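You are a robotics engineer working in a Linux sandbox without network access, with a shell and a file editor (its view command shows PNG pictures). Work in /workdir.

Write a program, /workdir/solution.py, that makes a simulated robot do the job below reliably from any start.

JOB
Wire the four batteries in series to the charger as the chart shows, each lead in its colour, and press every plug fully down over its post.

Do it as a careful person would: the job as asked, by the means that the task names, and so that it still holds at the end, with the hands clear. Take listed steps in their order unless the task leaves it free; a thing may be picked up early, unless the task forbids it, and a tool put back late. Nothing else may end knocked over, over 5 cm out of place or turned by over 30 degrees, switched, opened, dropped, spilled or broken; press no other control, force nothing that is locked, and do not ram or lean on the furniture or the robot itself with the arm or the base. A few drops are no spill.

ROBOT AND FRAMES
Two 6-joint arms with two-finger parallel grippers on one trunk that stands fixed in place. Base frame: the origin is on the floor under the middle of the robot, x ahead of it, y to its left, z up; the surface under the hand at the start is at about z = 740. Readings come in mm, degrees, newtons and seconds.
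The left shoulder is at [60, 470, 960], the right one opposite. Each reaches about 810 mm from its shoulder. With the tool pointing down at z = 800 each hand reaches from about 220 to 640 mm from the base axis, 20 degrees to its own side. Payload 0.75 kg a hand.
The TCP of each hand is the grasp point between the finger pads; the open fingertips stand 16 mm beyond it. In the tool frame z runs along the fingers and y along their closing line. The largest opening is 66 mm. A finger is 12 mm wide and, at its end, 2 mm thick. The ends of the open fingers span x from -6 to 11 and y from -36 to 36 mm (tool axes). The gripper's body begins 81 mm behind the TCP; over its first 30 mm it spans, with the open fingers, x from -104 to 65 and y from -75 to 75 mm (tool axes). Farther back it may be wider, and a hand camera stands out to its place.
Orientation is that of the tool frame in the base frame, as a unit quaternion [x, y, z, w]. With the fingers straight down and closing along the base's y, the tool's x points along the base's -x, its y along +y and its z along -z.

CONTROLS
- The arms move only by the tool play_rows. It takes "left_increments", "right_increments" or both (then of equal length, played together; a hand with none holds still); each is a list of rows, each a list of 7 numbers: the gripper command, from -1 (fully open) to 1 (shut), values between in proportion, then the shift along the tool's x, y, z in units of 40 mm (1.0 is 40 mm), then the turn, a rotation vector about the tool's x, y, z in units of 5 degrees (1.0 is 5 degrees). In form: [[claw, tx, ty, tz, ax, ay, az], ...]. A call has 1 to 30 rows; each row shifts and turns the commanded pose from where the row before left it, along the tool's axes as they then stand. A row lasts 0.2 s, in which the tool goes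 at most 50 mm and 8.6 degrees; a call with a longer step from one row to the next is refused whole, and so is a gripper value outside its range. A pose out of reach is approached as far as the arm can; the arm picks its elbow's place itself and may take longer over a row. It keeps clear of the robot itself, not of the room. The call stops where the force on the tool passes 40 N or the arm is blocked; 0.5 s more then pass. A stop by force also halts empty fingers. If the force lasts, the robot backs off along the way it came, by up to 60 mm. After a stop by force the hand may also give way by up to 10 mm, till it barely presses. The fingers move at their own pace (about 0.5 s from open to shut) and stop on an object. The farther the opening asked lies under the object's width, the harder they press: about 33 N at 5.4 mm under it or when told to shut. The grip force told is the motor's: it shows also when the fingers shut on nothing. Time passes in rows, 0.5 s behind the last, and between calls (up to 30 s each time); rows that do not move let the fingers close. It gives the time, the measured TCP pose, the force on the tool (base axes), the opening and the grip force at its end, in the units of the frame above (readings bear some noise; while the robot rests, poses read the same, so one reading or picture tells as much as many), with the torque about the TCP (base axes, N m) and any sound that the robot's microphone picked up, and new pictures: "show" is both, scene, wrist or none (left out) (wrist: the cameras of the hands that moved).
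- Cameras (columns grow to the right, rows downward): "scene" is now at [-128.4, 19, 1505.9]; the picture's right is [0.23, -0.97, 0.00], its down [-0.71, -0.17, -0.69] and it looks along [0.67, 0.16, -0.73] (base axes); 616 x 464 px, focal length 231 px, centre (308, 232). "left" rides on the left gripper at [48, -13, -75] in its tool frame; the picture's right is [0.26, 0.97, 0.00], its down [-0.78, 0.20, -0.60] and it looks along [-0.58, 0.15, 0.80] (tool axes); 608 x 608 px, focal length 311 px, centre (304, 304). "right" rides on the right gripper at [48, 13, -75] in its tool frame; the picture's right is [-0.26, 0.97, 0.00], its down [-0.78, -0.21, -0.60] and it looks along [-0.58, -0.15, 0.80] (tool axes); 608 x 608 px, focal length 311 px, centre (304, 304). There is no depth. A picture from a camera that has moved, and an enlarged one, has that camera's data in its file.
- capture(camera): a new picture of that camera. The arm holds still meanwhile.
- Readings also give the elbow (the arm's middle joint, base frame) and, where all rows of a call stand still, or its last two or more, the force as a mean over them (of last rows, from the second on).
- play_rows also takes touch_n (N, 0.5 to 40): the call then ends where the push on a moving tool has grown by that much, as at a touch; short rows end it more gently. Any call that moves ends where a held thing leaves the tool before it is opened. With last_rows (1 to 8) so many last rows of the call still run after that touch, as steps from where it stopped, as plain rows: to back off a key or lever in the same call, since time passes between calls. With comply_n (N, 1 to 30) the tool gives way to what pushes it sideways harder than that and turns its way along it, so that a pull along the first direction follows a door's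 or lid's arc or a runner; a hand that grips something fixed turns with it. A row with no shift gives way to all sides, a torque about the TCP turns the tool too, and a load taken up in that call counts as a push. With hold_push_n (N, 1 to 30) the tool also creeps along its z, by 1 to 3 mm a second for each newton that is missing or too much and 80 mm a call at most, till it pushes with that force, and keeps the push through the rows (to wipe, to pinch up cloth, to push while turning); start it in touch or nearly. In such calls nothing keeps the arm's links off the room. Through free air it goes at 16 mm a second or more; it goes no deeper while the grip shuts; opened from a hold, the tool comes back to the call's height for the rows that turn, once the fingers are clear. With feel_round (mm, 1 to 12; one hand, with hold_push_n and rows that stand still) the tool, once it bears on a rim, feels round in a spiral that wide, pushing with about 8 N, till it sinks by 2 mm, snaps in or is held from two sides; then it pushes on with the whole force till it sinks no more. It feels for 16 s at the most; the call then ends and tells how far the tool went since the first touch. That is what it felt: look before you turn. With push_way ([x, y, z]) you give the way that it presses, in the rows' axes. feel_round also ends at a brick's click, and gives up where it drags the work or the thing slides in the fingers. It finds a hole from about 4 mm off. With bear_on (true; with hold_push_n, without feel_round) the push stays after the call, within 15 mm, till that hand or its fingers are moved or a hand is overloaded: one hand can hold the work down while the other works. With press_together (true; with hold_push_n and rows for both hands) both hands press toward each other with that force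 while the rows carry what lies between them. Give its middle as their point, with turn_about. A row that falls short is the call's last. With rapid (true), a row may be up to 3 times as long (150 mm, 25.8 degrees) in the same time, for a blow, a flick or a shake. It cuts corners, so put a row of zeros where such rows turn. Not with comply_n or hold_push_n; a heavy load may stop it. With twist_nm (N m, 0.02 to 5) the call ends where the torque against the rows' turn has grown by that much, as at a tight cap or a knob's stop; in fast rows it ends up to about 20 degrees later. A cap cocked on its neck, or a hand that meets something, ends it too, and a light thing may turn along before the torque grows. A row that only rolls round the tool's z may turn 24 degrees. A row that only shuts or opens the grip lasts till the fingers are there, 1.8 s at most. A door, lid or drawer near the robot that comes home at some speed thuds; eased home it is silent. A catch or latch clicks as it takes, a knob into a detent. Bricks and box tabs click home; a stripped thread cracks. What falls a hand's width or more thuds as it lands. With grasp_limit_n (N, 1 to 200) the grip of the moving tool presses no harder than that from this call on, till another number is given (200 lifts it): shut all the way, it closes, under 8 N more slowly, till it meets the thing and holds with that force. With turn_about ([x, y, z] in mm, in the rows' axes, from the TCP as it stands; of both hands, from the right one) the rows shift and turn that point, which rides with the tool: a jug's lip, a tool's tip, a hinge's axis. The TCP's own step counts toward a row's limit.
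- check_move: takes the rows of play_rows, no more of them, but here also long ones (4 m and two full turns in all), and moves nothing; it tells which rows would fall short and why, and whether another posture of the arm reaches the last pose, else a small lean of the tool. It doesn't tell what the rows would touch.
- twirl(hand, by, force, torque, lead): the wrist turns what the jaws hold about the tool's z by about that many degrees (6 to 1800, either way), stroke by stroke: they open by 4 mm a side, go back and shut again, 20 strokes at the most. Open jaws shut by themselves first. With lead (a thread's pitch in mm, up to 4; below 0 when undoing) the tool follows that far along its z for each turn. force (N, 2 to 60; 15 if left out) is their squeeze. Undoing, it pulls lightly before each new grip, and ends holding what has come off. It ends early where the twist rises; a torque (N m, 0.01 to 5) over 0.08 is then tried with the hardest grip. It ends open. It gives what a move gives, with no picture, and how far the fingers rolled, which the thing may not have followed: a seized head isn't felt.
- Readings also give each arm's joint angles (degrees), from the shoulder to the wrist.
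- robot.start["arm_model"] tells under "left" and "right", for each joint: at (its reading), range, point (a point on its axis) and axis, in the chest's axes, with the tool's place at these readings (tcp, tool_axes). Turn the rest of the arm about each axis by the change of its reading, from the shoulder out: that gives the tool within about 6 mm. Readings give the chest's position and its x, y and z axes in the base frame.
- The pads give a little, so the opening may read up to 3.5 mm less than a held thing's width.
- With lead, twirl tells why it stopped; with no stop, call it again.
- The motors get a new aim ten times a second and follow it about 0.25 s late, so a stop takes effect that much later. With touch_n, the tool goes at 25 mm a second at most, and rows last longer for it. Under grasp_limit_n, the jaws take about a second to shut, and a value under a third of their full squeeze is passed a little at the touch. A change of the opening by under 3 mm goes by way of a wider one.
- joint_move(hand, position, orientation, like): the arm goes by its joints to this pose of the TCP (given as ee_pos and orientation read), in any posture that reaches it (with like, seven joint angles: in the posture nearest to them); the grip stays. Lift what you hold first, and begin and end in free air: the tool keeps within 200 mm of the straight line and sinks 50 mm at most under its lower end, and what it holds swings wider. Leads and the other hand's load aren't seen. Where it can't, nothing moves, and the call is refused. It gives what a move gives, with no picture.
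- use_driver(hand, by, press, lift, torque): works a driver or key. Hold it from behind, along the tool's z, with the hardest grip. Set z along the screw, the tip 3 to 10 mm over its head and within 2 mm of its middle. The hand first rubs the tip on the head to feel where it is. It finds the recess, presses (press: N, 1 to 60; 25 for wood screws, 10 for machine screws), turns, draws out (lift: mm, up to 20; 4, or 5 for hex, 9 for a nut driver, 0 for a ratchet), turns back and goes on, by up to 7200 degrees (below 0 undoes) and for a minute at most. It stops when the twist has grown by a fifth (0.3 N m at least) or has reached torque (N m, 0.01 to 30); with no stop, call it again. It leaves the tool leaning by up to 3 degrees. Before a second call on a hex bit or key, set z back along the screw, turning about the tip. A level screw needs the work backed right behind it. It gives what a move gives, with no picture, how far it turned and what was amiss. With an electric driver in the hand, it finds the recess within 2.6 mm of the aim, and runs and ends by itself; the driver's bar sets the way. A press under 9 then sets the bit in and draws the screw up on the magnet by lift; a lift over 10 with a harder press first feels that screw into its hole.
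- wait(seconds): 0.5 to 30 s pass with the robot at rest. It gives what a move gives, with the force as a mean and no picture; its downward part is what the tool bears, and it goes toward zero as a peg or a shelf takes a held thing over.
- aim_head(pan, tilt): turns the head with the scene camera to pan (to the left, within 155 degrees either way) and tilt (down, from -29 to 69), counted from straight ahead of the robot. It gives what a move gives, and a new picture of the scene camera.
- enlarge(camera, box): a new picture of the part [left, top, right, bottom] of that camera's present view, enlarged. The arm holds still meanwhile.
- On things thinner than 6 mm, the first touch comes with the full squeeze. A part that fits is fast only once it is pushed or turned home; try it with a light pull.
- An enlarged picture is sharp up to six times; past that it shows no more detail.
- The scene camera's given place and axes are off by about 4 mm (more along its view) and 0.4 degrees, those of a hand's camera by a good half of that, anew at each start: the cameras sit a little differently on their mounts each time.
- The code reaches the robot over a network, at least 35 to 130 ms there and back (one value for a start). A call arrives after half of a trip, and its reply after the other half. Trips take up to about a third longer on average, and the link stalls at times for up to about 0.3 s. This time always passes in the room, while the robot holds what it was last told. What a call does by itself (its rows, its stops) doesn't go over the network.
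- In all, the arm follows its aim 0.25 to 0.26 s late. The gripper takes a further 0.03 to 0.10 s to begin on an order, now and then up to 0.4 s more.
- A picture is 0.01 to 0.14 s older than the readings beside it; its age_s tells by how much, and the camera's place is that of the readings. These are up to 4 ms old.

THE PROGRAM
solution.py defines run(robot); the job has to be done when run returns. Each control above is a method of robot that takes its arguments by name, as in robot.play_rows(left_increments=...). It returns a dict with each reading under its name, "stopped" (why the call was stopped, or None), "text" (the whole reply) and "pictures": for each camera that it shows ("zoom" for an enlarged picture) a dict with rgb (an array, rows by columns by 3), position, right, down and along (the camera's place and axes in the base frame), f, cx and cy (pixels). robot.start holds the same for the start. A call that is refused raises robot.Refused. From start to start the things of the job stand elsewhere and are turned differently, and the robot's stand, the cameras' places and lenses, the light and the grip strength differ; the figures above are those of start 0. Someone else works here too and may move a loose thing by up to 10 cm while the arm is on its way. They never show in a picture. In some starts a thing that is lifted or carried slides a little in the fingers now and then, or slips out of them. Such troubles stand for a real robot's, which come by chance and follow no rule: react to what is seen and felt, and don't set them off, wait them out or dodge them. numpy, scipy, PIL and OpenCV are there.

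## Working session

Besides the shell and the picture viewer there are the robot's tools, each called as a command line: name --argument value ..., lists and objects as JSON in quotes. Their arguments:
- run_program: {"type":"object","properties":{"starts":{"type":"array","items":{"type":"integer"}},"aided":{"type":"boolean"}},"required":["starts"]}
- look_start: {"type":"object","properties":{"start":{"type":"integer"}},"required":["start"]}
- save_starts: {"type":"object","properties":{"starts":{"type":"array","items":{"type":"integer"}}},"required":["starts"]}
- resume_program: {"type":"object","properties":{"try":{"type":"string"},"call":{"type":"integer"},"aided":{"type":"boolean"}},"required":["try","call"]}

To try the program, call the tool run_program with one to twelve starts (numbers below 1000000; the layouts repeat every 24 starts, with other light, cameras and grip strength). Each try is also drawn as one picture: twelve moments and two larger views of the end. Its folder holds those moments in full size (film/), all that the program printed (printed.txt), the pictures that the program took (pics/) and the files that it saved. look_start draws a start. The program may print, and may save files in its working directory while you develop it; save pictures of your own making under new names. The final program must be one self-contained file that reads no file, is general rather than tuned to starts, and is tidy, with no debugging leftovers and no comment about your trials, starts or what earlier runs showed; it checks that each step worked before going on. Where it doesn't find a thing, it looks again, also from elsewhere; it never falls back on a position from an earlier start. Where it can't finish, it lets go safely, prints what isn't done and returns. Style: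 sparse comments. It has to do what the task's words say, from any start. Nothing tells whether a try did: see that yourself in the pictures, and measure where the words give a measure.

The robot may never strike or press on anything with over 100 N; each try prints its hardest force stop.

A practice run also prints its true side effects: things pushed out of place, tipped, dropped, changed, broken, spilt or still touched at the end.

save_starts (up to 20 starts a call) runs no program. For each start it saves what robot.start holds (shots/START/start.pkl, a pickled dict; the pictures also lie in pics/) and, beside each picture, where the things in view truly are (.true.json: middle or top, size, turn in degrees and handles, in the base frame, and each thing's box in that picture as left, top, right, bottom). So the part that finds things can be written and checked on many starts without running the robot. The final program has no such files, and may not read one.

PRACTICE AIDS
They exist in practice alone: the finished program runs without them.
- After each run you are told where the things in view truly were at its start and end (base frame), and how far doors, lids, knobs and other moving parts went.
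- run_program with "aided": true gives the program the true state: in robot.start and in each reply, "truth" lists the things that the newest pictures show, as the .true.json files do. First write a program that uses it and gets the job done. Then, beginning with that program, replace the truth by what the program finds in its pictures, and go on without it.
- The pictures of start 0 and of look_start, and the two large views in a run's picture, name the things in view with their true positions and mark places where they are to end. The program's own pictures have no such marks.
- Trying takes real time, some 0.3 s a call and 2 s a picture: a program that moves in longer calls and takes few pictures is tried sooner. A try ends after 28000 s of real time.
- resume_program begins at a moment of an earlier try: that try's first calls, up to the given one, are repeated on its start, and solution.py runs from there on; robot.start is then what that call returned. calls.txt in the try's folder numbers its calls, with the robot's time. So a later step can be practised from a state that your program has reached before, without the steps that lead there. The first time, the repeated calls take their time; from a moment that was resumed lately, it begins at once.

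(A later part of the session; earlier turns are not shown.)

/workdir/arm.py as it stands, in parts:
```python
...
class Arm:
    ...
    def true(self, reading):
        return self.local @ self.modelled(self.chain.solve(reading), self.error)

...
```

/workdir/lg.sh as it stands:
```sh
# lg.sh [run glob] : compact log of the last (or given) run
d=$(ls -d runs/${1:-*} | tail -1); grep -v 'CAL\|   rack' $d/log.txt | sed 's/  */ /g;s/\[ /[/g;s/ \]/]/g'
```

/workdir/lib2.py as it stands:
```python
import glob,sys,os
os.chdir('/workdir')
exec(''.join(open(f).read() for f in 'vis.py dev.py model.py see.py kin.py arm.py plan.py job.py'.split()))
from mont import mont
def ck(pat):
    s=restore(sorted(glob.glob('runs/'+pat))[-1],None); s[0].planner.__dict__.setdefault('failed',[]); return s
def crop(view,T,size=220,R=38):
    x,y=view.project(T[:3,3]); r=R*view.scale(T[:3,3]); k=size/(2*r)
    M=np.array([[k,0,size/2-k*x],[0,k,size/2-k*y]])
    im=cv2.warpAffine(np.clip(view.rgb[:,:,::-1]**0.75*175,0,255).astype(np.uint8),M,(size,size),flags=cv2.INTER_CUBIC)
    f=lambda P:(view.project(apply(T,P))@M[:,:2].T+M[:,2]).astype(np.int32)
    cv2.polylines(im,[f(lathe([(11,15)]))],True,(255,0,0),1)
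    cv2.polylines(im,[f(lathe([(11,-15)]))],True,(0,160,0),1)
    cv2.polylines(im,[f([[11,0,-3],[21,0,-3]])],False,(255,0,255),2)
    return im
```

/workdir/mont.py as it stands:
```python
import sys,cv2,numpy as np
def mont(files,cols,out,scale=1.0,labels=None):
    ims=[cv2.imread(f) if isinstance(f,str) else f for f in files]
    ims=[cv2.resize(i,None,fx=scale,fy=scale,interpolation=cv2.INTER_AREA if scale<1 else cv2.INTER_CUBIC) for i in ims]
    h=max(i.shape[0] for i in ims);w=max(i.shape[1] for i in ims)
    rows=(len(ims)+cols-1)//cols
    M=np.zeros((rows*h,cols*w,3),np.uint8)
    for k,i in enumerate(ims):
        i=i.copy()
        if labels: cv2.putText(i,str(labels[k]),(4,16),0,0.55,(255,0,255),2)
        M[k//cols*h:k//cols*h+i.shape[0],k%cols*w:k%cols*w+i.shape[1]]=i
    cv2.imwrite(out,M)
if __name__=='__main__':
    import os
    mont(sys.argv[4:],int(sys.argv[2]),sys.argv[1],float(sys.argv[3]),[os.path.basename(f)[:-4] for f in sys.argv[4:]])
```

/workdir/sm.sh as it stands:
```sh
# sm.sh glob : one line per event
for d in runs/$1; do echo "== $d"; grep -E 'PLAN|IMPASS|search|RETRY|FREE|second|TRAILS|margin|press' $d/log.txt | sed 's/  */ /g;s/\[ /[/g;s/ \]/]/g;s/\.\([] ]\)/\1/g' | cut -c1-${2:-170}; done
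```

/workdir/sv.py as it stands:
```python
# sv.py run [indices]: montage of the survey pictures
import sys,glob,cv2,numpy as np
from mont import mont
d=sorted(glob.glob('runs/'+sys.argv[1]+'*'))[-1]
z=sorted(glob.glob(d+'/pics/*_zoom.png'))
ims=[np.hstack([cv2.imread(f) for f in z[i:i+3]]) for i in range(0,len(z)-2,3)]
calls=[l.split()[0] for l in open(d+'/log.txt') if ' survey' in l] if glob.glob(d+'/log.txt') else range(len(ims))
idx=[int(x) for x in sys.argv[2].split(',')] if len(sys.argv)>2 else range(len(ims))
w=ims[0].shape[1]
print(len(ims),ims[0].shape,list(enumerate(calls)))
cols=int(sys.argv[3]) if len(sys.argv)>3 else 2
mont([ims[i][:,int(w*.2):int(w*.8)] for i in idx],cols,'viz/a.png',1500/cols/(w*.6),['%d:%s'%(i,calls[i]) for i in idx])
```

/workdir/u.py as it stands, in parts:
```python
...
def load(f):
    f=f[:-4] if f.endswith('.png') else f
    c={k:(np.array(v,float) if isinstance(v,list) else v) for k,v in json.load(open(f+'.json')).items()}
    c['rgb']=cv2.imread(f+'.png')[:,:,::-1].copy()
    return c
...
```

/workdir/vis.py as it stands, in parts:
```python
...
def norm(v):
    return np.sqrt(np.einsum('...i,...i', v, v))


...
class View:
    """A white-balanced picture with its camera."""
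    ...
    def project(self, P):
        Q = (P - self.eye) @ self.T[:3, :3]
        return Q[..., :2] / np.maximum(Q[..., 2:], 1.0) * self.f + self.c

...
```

View /workdir/viz/a.png

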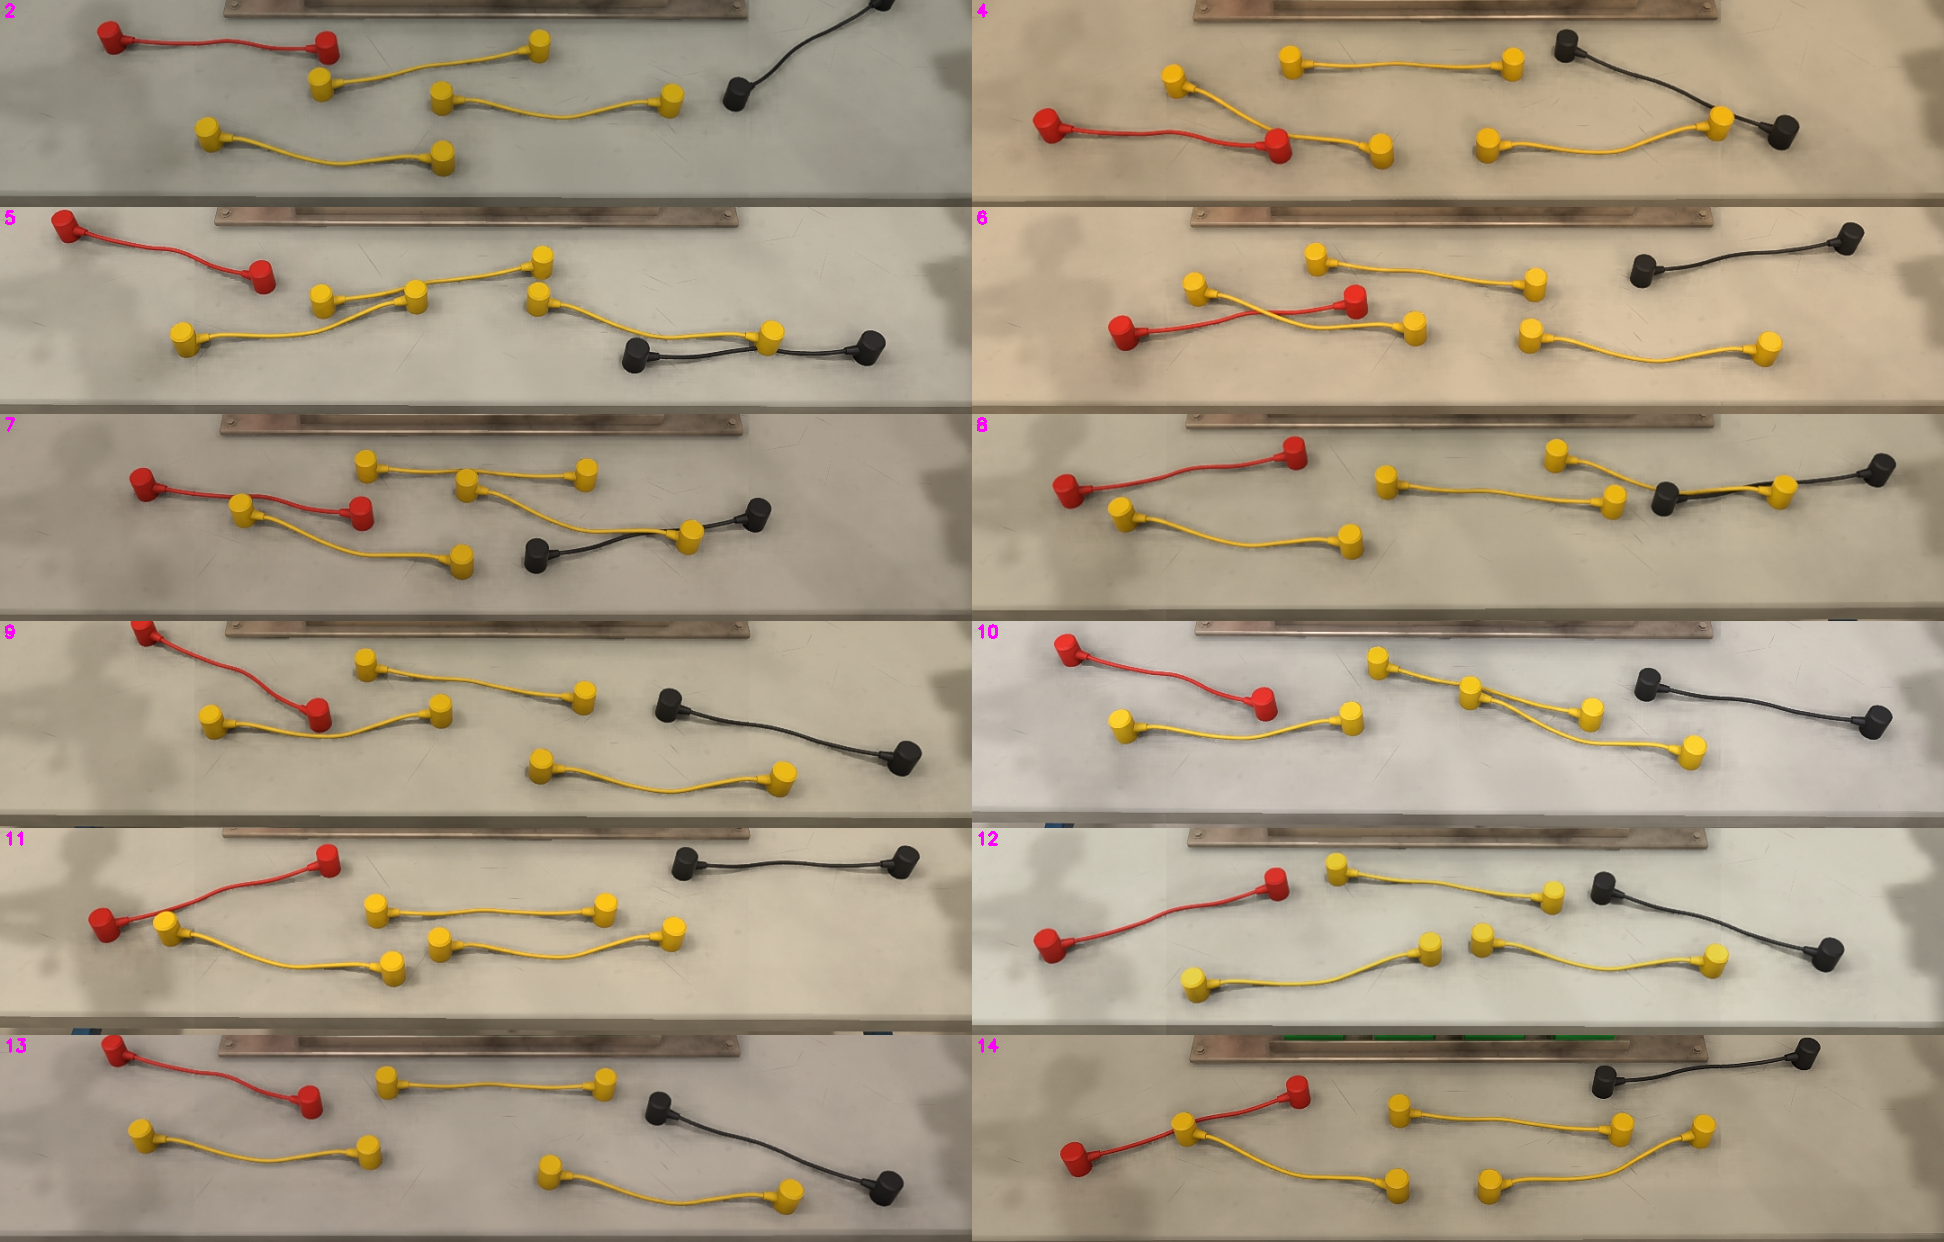

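View /workdir/viz/b.png

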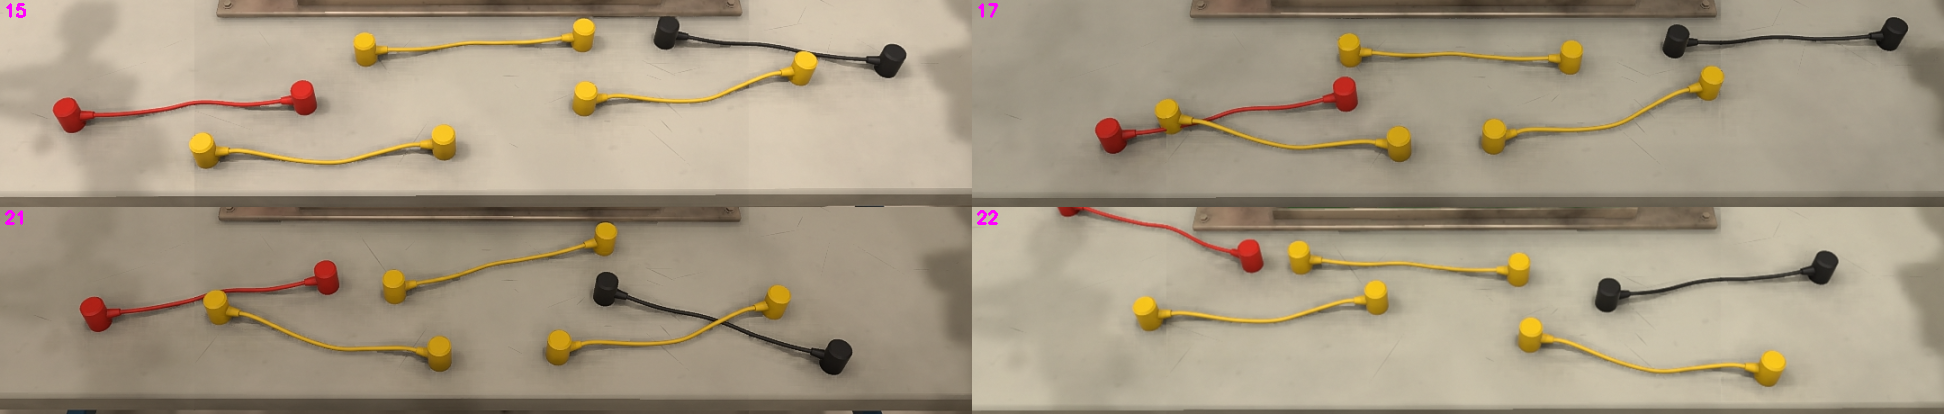

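```bash
cd /workdir && cat > t32.py <<'E'
import json,numpy as np
for s in range(24):
    th=json.load(open(f'shots/{s}/pics/000_scene.true.json'))['things']
    L=[]
    for i,t in enumerate(th):
        if t['name'].endswith('lead'):
            P=[np.array(q['centre'],float)-4.5*np.array([np.cos(np.radians(q['yaw'])),np.sin(np.radians(q['yaw'])),0]) for q in th[i+1:i+3] if 'plug' in q['name']]
            if len(P)==2: L.append((t['name'][0],P,np.array(t['centre'])))
    out=[]
    for a in L:
        for b in L:
            if a is b: continue
            t=np.linspace(0,1,100)[:,None]; c=b[1][0]*(1-t)+b[1][1]*t+np.sin(np.pi*t)**2*(b[2]-(b[1][0]+b[1][1])/2)*(1.6 if b[0]=='y' else 1)
            for p in a[1]:
                d=np.linalg.norm((c-p)[:,:2],axis=1).min()
                if d<24: out.append('%s plug(%d,%d) %.0f from %s'%(a[0],p[0],p[1],d,b[0]))
    print(s,len(L),out)
E
python3 t32.py; python3 sv.py 034_start53 0,1,2,3,4,5 3; sh sm.sh 034_start53 150 | grep -v 'margin\|press' | head -20
```

```text
0 5 ['y plug(403,-50) 6 from y']
1 5 []
2 5 []
3 5 ['y plug(398,-24) 8 from y', 'y plug(388,-244) 17 from b', 'b plug(409,-169) 23 from y']
4 5 ['r plug(326,155) 22 from y', 'y plug(349,-257) 21 from b']
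5 5 ['y plug(387,49) 20 from y', 'y plug(381,139) 21 from y', 'y plug(341,-284) 10 from b']
6 5 ['r plug(381,83) 23 from y']
7 5 ['y plug(381,222) 20 from r', 'y plug(351,-206) 14 from b']
8 5 ['y plug(395,-330) 15 from b', 'b plug(387,-215) 22 from y']
9 5 ['r plug(377,153) 14 from y']
10 5 ['y plug(378,-143) 19 from y', 'y plug(404,-25) 16 from y']
11 5 []
12 5 []
13 5 []
14 5 ['y plug(391,250) 8 from r']
15 5 []
16 5 []
17 5 ['y plug(355,259) 8 from r']
18 5 ['y plug(388,128) 23 from y']
19 5 ['r plug(327,89) 2 from y', 'y plug(366,213) 11 from r', 'b plug(425,-227) 18 from y']
20 5 []
21 5 ['y plug(368,242) 19 from r']
22 5 []
23 5 ['r plug(415,185) 16 from y', 'y plug(376,-160) 2 from b']
14 (464, 1848, 3) [(0, '6'), (1, '47'), (2, '62'), (3, '92'), (4, '123'), (5, '162'), (6, '195'), (7, '224'), (8, '257'), (9, '292'), (10, '324'), (11, '342'), (12, '359'), (13, '392')]
== runs/034_start53
 6 PLAN right black p[316.7 -153.1 755.1] tilt 1 boot -86/0 -> charger - boot 120 lay 165 cost 4.8 grip az -0 tilt 30 [58 56 74 -18 76 155]
 39 RETRY the right arm stopped: stopped in row 5 (right hand): the force on the tool passed its limit at 43 N (the readings are from after the stop);
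 47 FREE charger - D 161 az 158 p[401 -179.4 751] tilt 90 boot 39/41 top rel -29 share 0.73 link 0.87
 47 PLAN right black p[550.3 -241 850] tilt 0 boot 124/0 -> charger - boot 124 cost 0.8 grip az -30 tilt 30 [14 51 62 32 64 -91]
 57 TRAILS [-3.2 -0.7 -13.1] [1.5 1.2 -4.7]
 62 FREE charger - D 161 az 158 p[401.1 -179.5 751] tilt 90 boot 39/41 top rel -28 share 0.70 link 0.88
 62 PLAN right black p[401.1 -179.5 751] tilt 90 boot 39/41 -> 4 - boot -60 cost 3.9 grip az 130 tilt 50 [58 58 76 -42 67 -44]
 92 PLAN right yellow p[379.8 -65 755.1] tilt 1 boot -106/-0 -> 3 - boot -90 lay -135 cost 5.3 grip az 150 tilt 20 [52 49 84 -8 26 17]
 123 FREE 3 - D 164 az -128 p[408 -183.5 751] tilt 90 boot -18/18 top rel 20 share 0.66 link 0.97
 123 PLAN right yellow p[408 -183.5 751] tilt 90 boot -18/18 -> 4 + boot -160 cost 4.9 grip az -110 tilt 50 [24 44 110 94 30 48]
 162 PLAN left yellow p[375.2 143.3 755.2] tilt 1 boot -74/0 -> 2 - boot -90 lay -135 cost 7.0 grip az -10 tilt 35 [-35 43 105 -78 25 117]
 195 FREE 2 - D 171 az -126 p[407.8 -97.7 751] tilt 90 boot -3/63 top rel 33 share 0.61 link 0.97
 195 PLAN right yellow p[407.8 -97.7 751] tilt 90 boot -3/63 -> 3 + boot 170 cost 3.6 grip az -150 tilt 50 [34 50 95 79 30 59]
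 224 PLAN left yellow p[331.4 267.3 755.1] tilt 0 boot -74/0 -> 1 - boot -180 lay -135 cost 5.6 grip az 170 tilt 30 [-46 47 93 18 65 -156]
 257 FREE 1 - D 148 az -145 p[385.7 52.4 751] tilt 90 boot 87/17 top rel -37 share 0.69 link 0.96
 257 PLAN left yellow p[385.7 52.4 751] tilt 90 boot 87/17 -> 2 + boot -170 cost 4.2 grip az 110 tilt 50 [-65 54 85 64 37 61]
 292 PLAN left red p[466.3 415.7 755.5] tilt 3 boot -103/-2 -> charger + boot -130 lay -175 cost 5.7 grip az 10 tilt 25 [4 45 95 -35 46 120]
 324 FREE charger + D 157 az -165 p[397.4 189.1 751] tilt 90 boot -21/9 top rel 55 share 0.72 link 0.91
 324 PLAN left red p[397.4 189.1 751] tilt 90 boot -21/9 -> 1 + boot 120 cost 7.1 grip az -100 tilt 50 [-55 64 64 30 79 41]
```

View /workdir/viz/a.png

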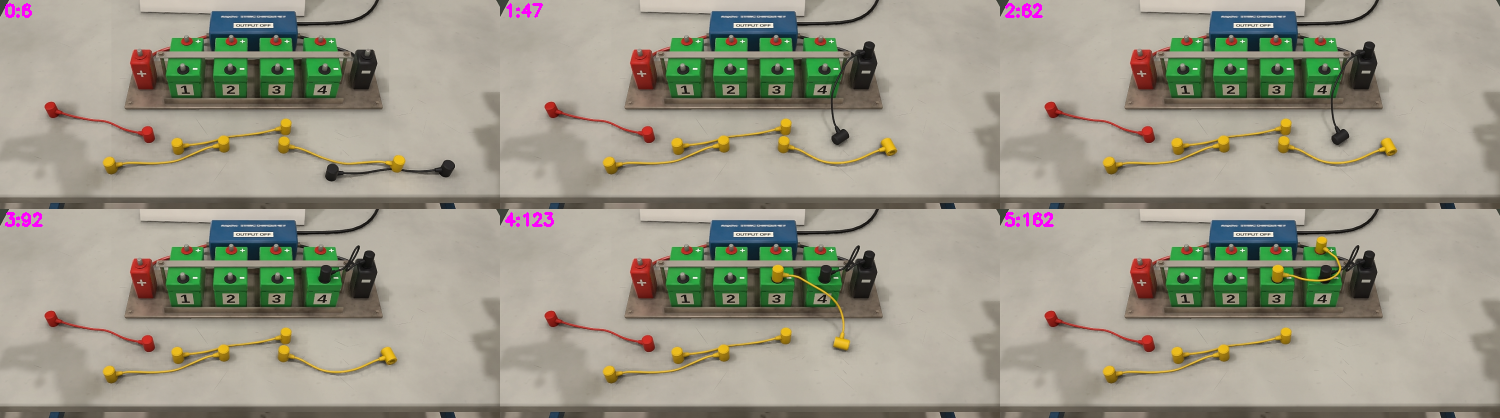

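```bash
cd /workdir && cat > t33.py <<'E'
exec(open('lib2.py').read())
import json,pickle
ims=[];lab=[]
for s,pts in {0:[(403,-50)],3:[(398,-24),(388,-244)],5:[(341,-284)],17:[(355,259)],19:[(327,89),(366,213),(425,-227)],23:[(415,185),(376,-160)],7:[(351,-206)],8:[(395,-330)]}.items():
    st=pickle.load(open(f'shots/{s}/start.pkl','rb'))
    for p in pts:
        for cam in ('left','right'):
            v=View(st['pictures'][cam]); uv=v.project(np.array([*p,750.]))
            if (uv>20).all() and (uv<588).all():
                k=2.6; M=np.array([[k,0,150-k*uv[0]],[0,k,150-k*uv[1]]])
                ims.append(cv2.warpAffine(np.ascontiguousarray(st['pictures'][cam]['rgb'][:,:,::-1]),M,(300,300),flags=cv2.INTER_CUBIC)); lab.append('%d %s %s'%(s,p,cam[0]))
mont(ims,6,'viz/a.png',1,lab)
E
python3 t33.py
```

```text
(no output)
```

View /workdir/viz/a.png

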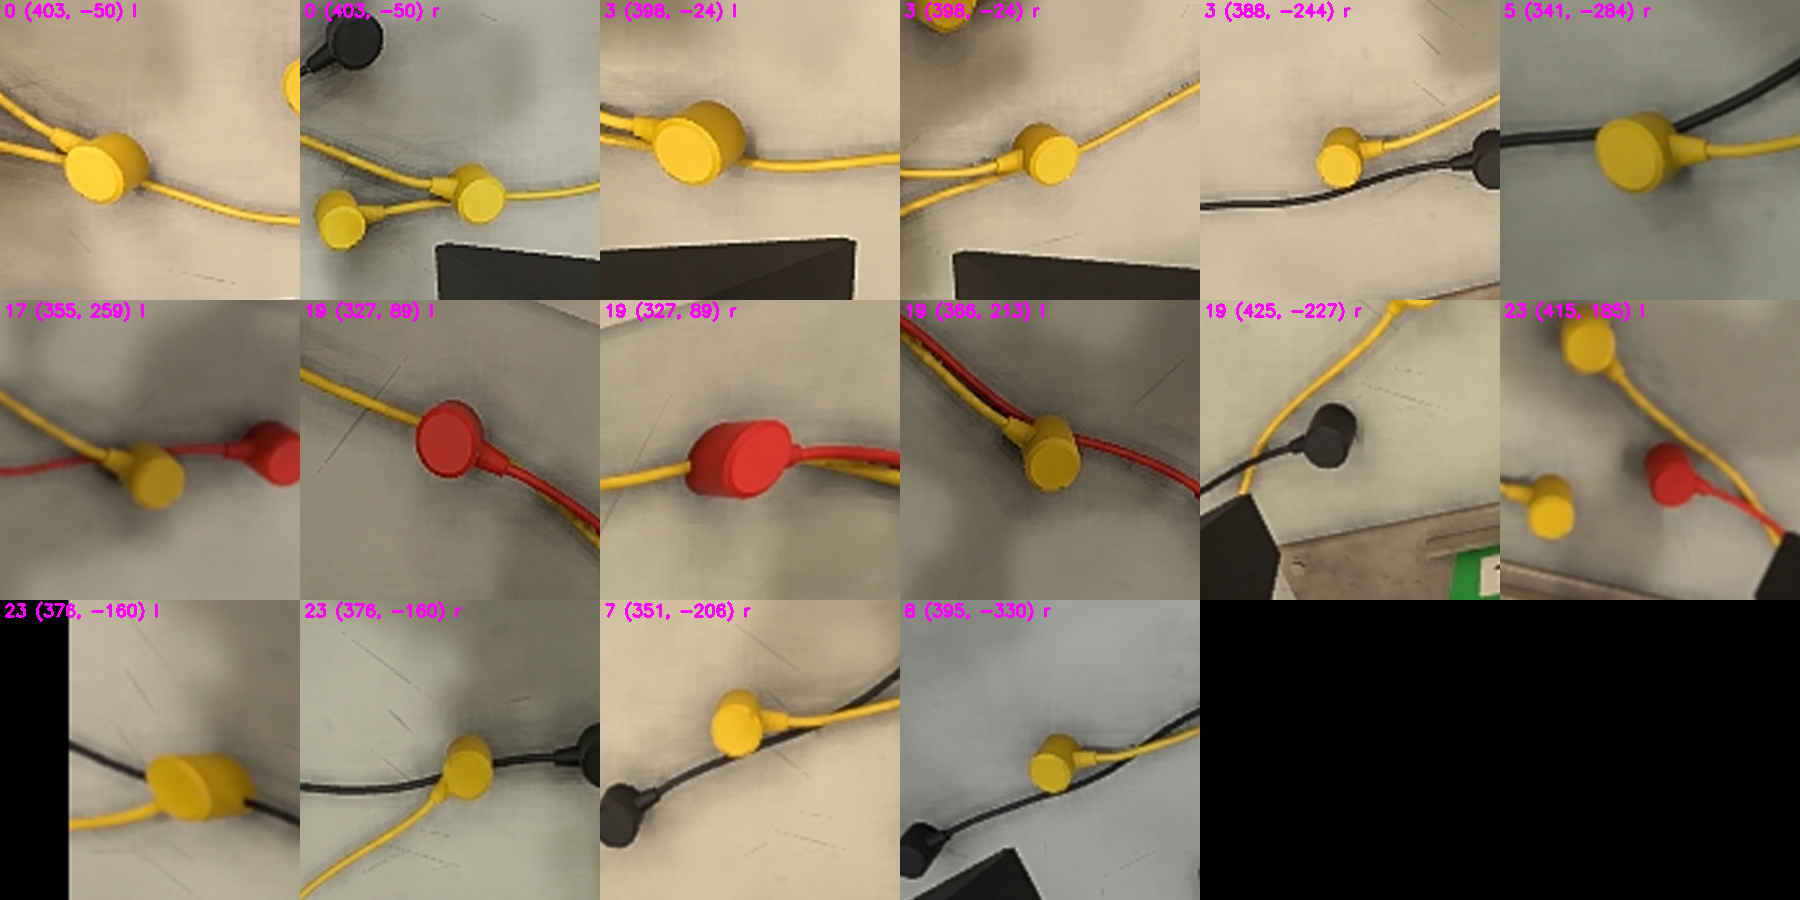

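```bash
cd /workdir && cat > t34.py <<'E'
import glob,cv2,numpy as np,sys
from mont import mont
z=sorted(glob.glob('runs/038_start101/pics/*_zoom.png'))
ims=[]
idx=[1,3,4,5,7,8,9,10,11,12,15,16]
for i in idx:
    im=np.hstack([cv2.imread(f) for f in z[3*i:3*i+3]]); ims.append(im[120:390,1020:1360] if i not in (5,7) else im[120:390,900:1240])
mont(ims,4,'viz/a.png',1.4,idx)
E
python3 t34.py
```

```text
(no output)
```

View /workdir/viz/a.png

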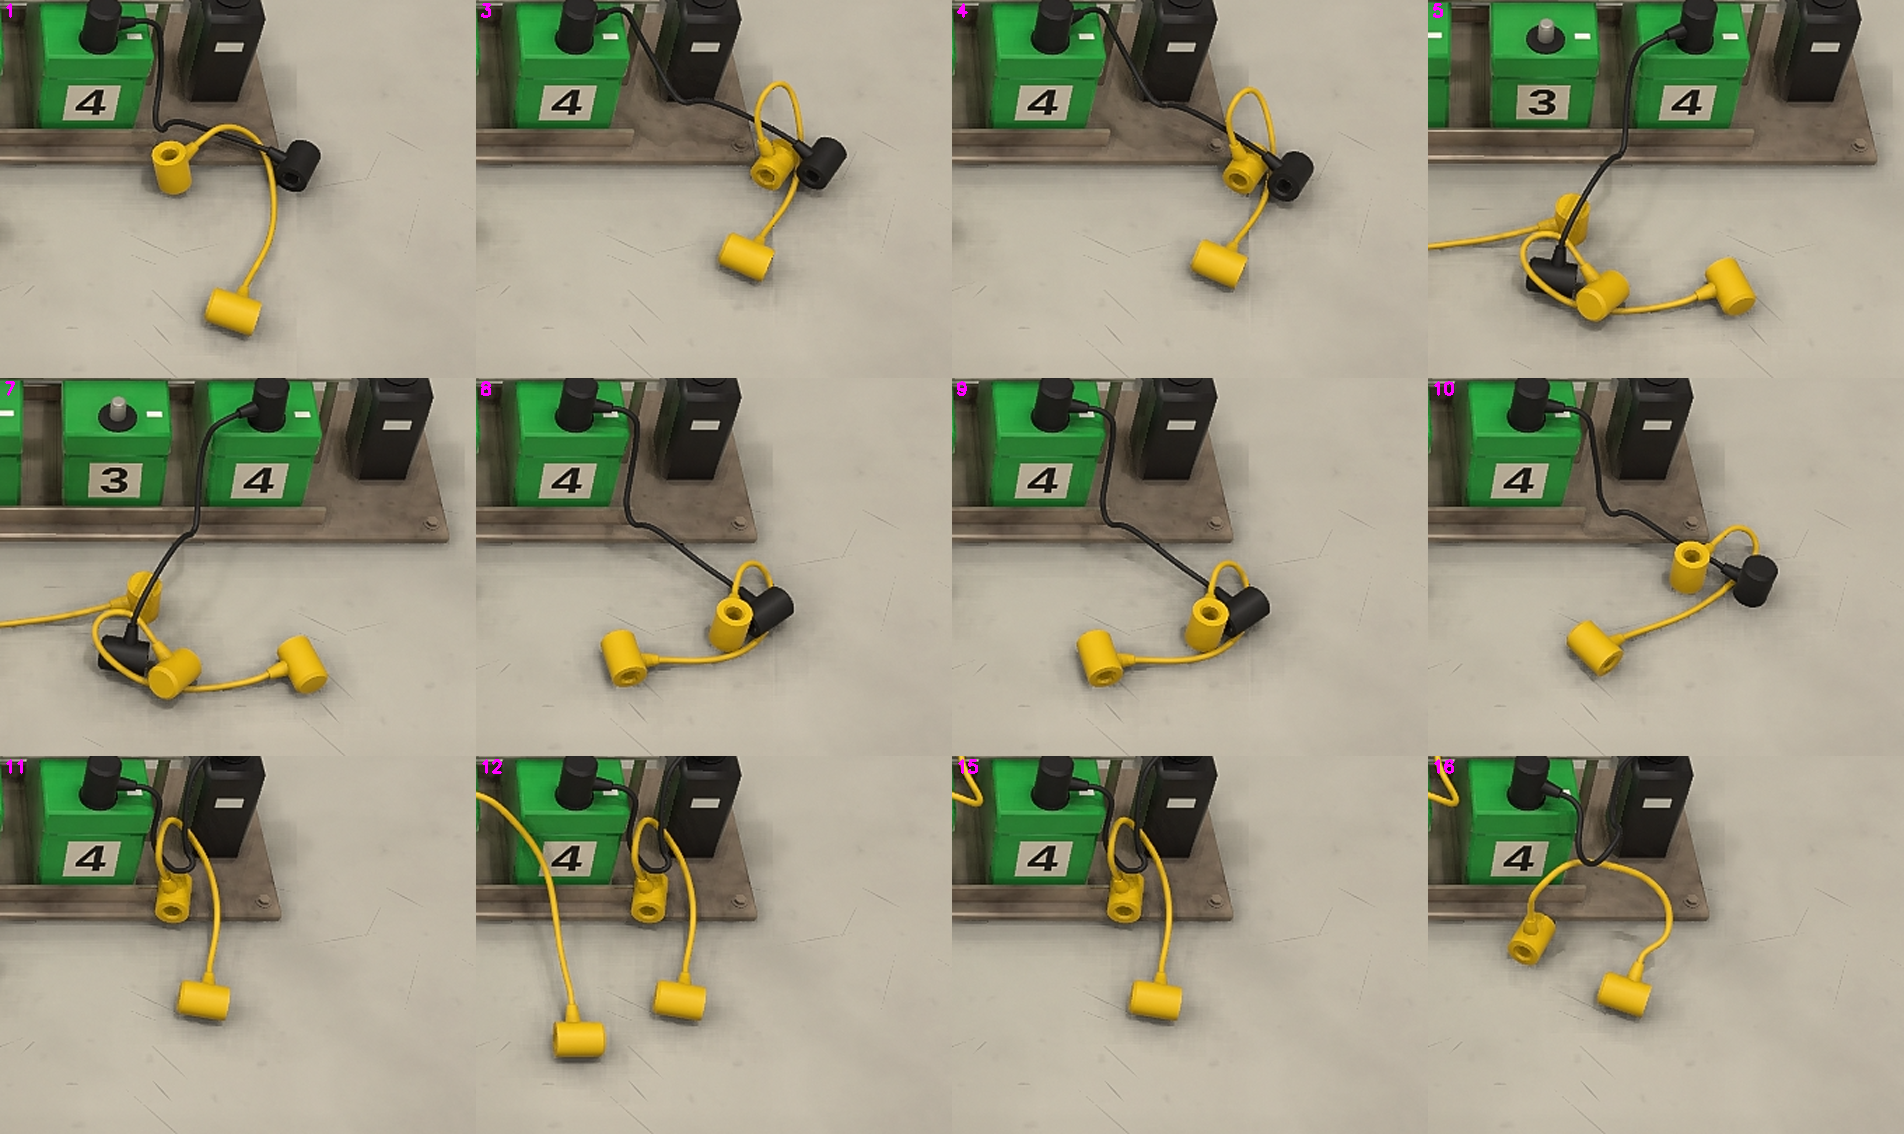

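```bash
cd /workdir && grep 'proud 4 -' runs/038_start101/log.txt | awk '{printf "%s:%s ", $1,$5}'; echo; sh lg.sh 038_start100 | awk '$1>=250' | grep -v proud | cut -c1-200; grep -h ' press ' runs/038_*/log.txt | sed 's/  */ /g;s/\[ /[/' | awk '{print $5}' | tr -d ']' | sort -n | uniq -c | awk '{printf "%s×%s ",$2,$1}'; python3 sv.py 038_start100 7,8,9,10 2
```

```text
55:-1.0 85:-1.4 126:-1.1 138:-1.2 188:-3.3 202:-1.1 214:-1.1 269:-0.8 283:-1.1 302:-1.1 337:-1.1 367:-1.1 402:-1.0 433:-1.0 470:-1.0 488:-4.2 508:-4.2 542:-4.2 578:-4.2 609:-4.2 641:-4.2 677:-4.2 692:-4.2 725:-4.2 761:-4.2 793:-4.1 826:-4.2 859:-4.2 891:-4.2 
 254 survey r[346 371]0.79/2~0.9 r[324 153]0.78/2~0.9 y[402 19]0.68/90~1.0
 254 FREE 1 - D 156 az -134 p[402.3 18.6 751.] tilt 90 boot 76/-6 top rel -59 share 0.68 link 0.96
 254 route room 52 n 38
 254 PLAN left yellow p[402.3 18.6 751.] tilt 90 boot 76/-6 -> 2 + boot -150 cost 4.1 grip az 80 tilt 50 [-67. 58. 78. 65. 36. 79.]
 256 inspect 0.69 p[400.1 20.7 747.4] tilt 90 boot 74/-14 off [-2.3 2.1 -3.6]
 256 route room 52 n 38
 257 near 28 70/97 p[402.3 18.6 751.] tilt 88 boot 74/-10 miss [6.2 1.2 -27.8]
 258 near 0 93/121 p[402.3 18.6 751.] tilt 87 boot 75/-7 miss [1. 1. -1.]
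 259 width 20.1
 260 held [6.5 -0.3 19.2] [-43.7 0.7 -37.1] 71/92
 261 RETRY the left arm stopped: stopped in row 14 (left hand): the held thing left the tool; the commanded pose is now the measured one
 269 survey r[346 371]0.79/2~0.9 r[324 154]0.72/2~0.9 y[329 128]0.52/90~1.0
 269 FREE 1 - D 182 az -179 p[329.4 128. 751.] tilt 90 boot 5/15 top rel -85 share 0.52 link 0.96
 269 second inf stand inf
 269 route room 58 n 38
 269 PLAN left yellow p[511.5 129.9 850.] tilt 0 boot -164/0 -> 1 - boot -180 lay -135 cost 8.6 grip az 180 tilt 30 [-47. 50. 64. 35. 54. -79.]
 271 near 28 1 - p[511.5 129.9 850.] tilt 0 boot -164/0 miss [-4.3 2. -22.1]
 272 near 0 1 - p[511.5 129.9 850.] tilt 0 boot -164/0 miss [2. 0.4 1.9]
 273 width 20.7
 275 held [0.7 0.1 8.5] [-26.8 1. -50.6] 49/66
 277 held [2.7 2.1 5.1] [-28.2 10.3 -48.8] 20/72
 277 foot [-20.8 2.8 29.] lean [0.8 -0.8] F [9.4 -8.6 -2.6]
 278 held [4.5 -0.1 16.7] [14.2 -0.1 -55.5] 34/75
 278 foot [-2.3 -2.1 29.5] lean [0.5 0.1] F [-8.7 7.4 0.3]
 279 held [4.4 -0. 16.9] [13.8 -0. -55.6] 36/76
 279 foot [-0.1 -2. 26.1] lean [-0.1 0.4] F [-0.6 -1.4 6.3]
 280 held [4.7 -0.2 16.2] [14.4 -0.4 -55.5] 35/74
 280 foot [5.2 2.8 21.] lean [-0.7 0.1] F [1.4 -1.1 5.7]
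 281 held [2.2 2.3 5.9] [-29.7 10.6 -47.8] 21/73
 281 foot [2.8 5.4 22.9] lean [0.3 -0.6] F [2.6 -0.5 -5.7]
 282 held [4.8 -0.2 16.1] [14.3 -0.6 -55.5] 35/76
 282 foot [2.2 5.1 23.8] lean [0.2 -0.1] F [10.6 -7.7 -1.4]
 283 held [4.6 -0.1 16.4] [14.3 -0.4 -55.5] 37/75
 283 foot [4.5 4.3 21.4] lean [-0.6 -0.] F [1.4 2.5 8.]
 284 held [4.6 -0.1 16.4] [14.4 -0.4 -55.5] 36/75
 284 foot [0.5 5.3 25.5] lean [0.3 -0.4] F [1.3 -0.6 -5.9]
 285 held [4.7 -0.1 16.4] [14. -0.5 -55.6] 32/75
 285 foot [0.5 -3.5 26.1] lean [-0.2 0.2] F [-8. 6.4 2.4]
 286 held [2.3 2.1 5.9] [-29.4 9.7 -48.2] 21/71
 286 foot [2.2 -5.7 22.9] lean [-0.8 0.8] F [3.8 -4.8 8.3]
 287 held [4.1 0.1 17.5] [13.3 0. -55.7] 34/75
 287 foot [2.3 -1.5 29.1] lean [0.6 -0.1] F [-0.9 -0.8 -5.4]
 288 held [4.5 -0.2 16.4] [14.5 -0.3 -55.4] 33/74
 288 foot [2.5 1. 24.3] lean [0.3 -0.1] F [8.6 -10.3 -1.3]
 289 held [4.6 -0.1 16.4] [14.2 -0.5 -55.5] 35/76
 289 foot [5.4 3. 20.8] lean [-0.6 -0.1] F [0.9 -0.5 7.1]
 290 held [2.5 1.9 5.2] [-26.8 8.6 -49.9] 24/76
 290 foot [-0.5 6. 26.] lean [0.5 -0.6] F [8.5 -7.7 -3.5]
 291 held [4.4 -0.1 16.6] [14.5 -0.1 -55.4] 35/75
 291 foot [-1.7 2.7 26.] lean [-0.2 -0.1] F [6.4 -5.5 3.5]
 292 held [4.4 -0. 16.7] [14. -0.5 -55.6] 34/75
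 292 foot [-0.5 0.4 25.8] lean [-0.8 0.1] F [-4.8 5. 15.5]
 293 TRAILS [9.3 1.4 11.1] [2.3 2.5 15.5]
 293 held [4.5 -0. 16.6] [13.9 -0.5 -55.6] 34/75
 293 foot [7.7 0.9 18.] lean [-1.9 0.5] F [2.3 2.5 15.5]
 294 held [4.4 -0.1 16.5] [14.4 -0.3 -55.5] 34/75
 294 foot [-4. -4.4 28.1] lean [-0. -0.1] F [2.4 -1.6 -5.4]
 295 held [4.5 -0.1 16.4] [14.4 -0.4 -55.5] 35/75
 295 foot [-2.4 0.6 26.1] lean [0.2 0.2] F [3.8 -5.7 2.6]
 296 held [4.9 0. 16.2] [10.7 -1. -56.3] 28/75
 296 foot [-0.2 0.1 25.9] lean [-0.7 -0.1] F [-8.1 5.6 19.8]
 297 TRAILS [10.7 7. 2.8] [-2.4 5.8 13.9]
 297 held [4.8 0. 16.4] [9.7 -0.4 -56.5] 34/75
 297 foot [11.7 9.5 9.9] lean [-0.9 0.5] F [-2.4 5.8 13.9]
 298 sink 2 [11.3 9.5 9.9] [3.7 2.1 17.3]
 299 sink 4 [11.1 9.6 9.9] [2.8 3.8 18.5]
 300 sink 6 [11.1 9.7 9.8] [0.8 5.1 20.7]
 301 sink 8 [11.2 9.9 9.7] [7.3 -0.5 24.5]
 302 sink 10 [11.1 9.9 9.6] [9.2 -2.1 27.8]
 305 TRAILS [0.2 3.2 -14.7] [1.7 0.2 -5.9]
 307 posted 1 - [0. 0. 0.] lean [0. -0.] 22/94 core 0.31
 307 RETRY the yellow plug did not stay on 1 -
-3.9×1 -3.8×2 -3.7×1 -3.5×4 -3.4×1 -3.2×1 -3.1×1 -3.×3 -2.9×1 -2.7×1 -2.5×1 -2.2×1 -1.6×1 -1.2×3 -1.1×1 -1.×1 -0.9×1 -0.8×3 -0.7×3 -0.6×7 -0.5×6 -0.4×2 -0.3×4 -0.2×8 -0.1×8 -0.×4 0.×4 0.1×6 0.2×8 0.3×5 0.4×2 0.6×1 0.7×3 0.8×2 0.9×1 1.×1 1.1×1 1.3×1 1.4×1 10 (464, 1848, 3) [(0, '6'), (1, '40'), (2, '70'), (3, '103'), (4, '159'), (5, '188'), (6, '218'), (7, '254'), (8, '269')]Traceback (most recent call last):
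  File "/workdir/sv.py", line 12, in <module>
    mont([ims[i][:,int(w*.2):int(w*.8)] for i in idx],cols,'viz/a.png',1500/cols/(w*.6),['%d:%s'%(i,calls[i]) for i in idx])
          ~~~^^^
IndexError: list index out of range
```

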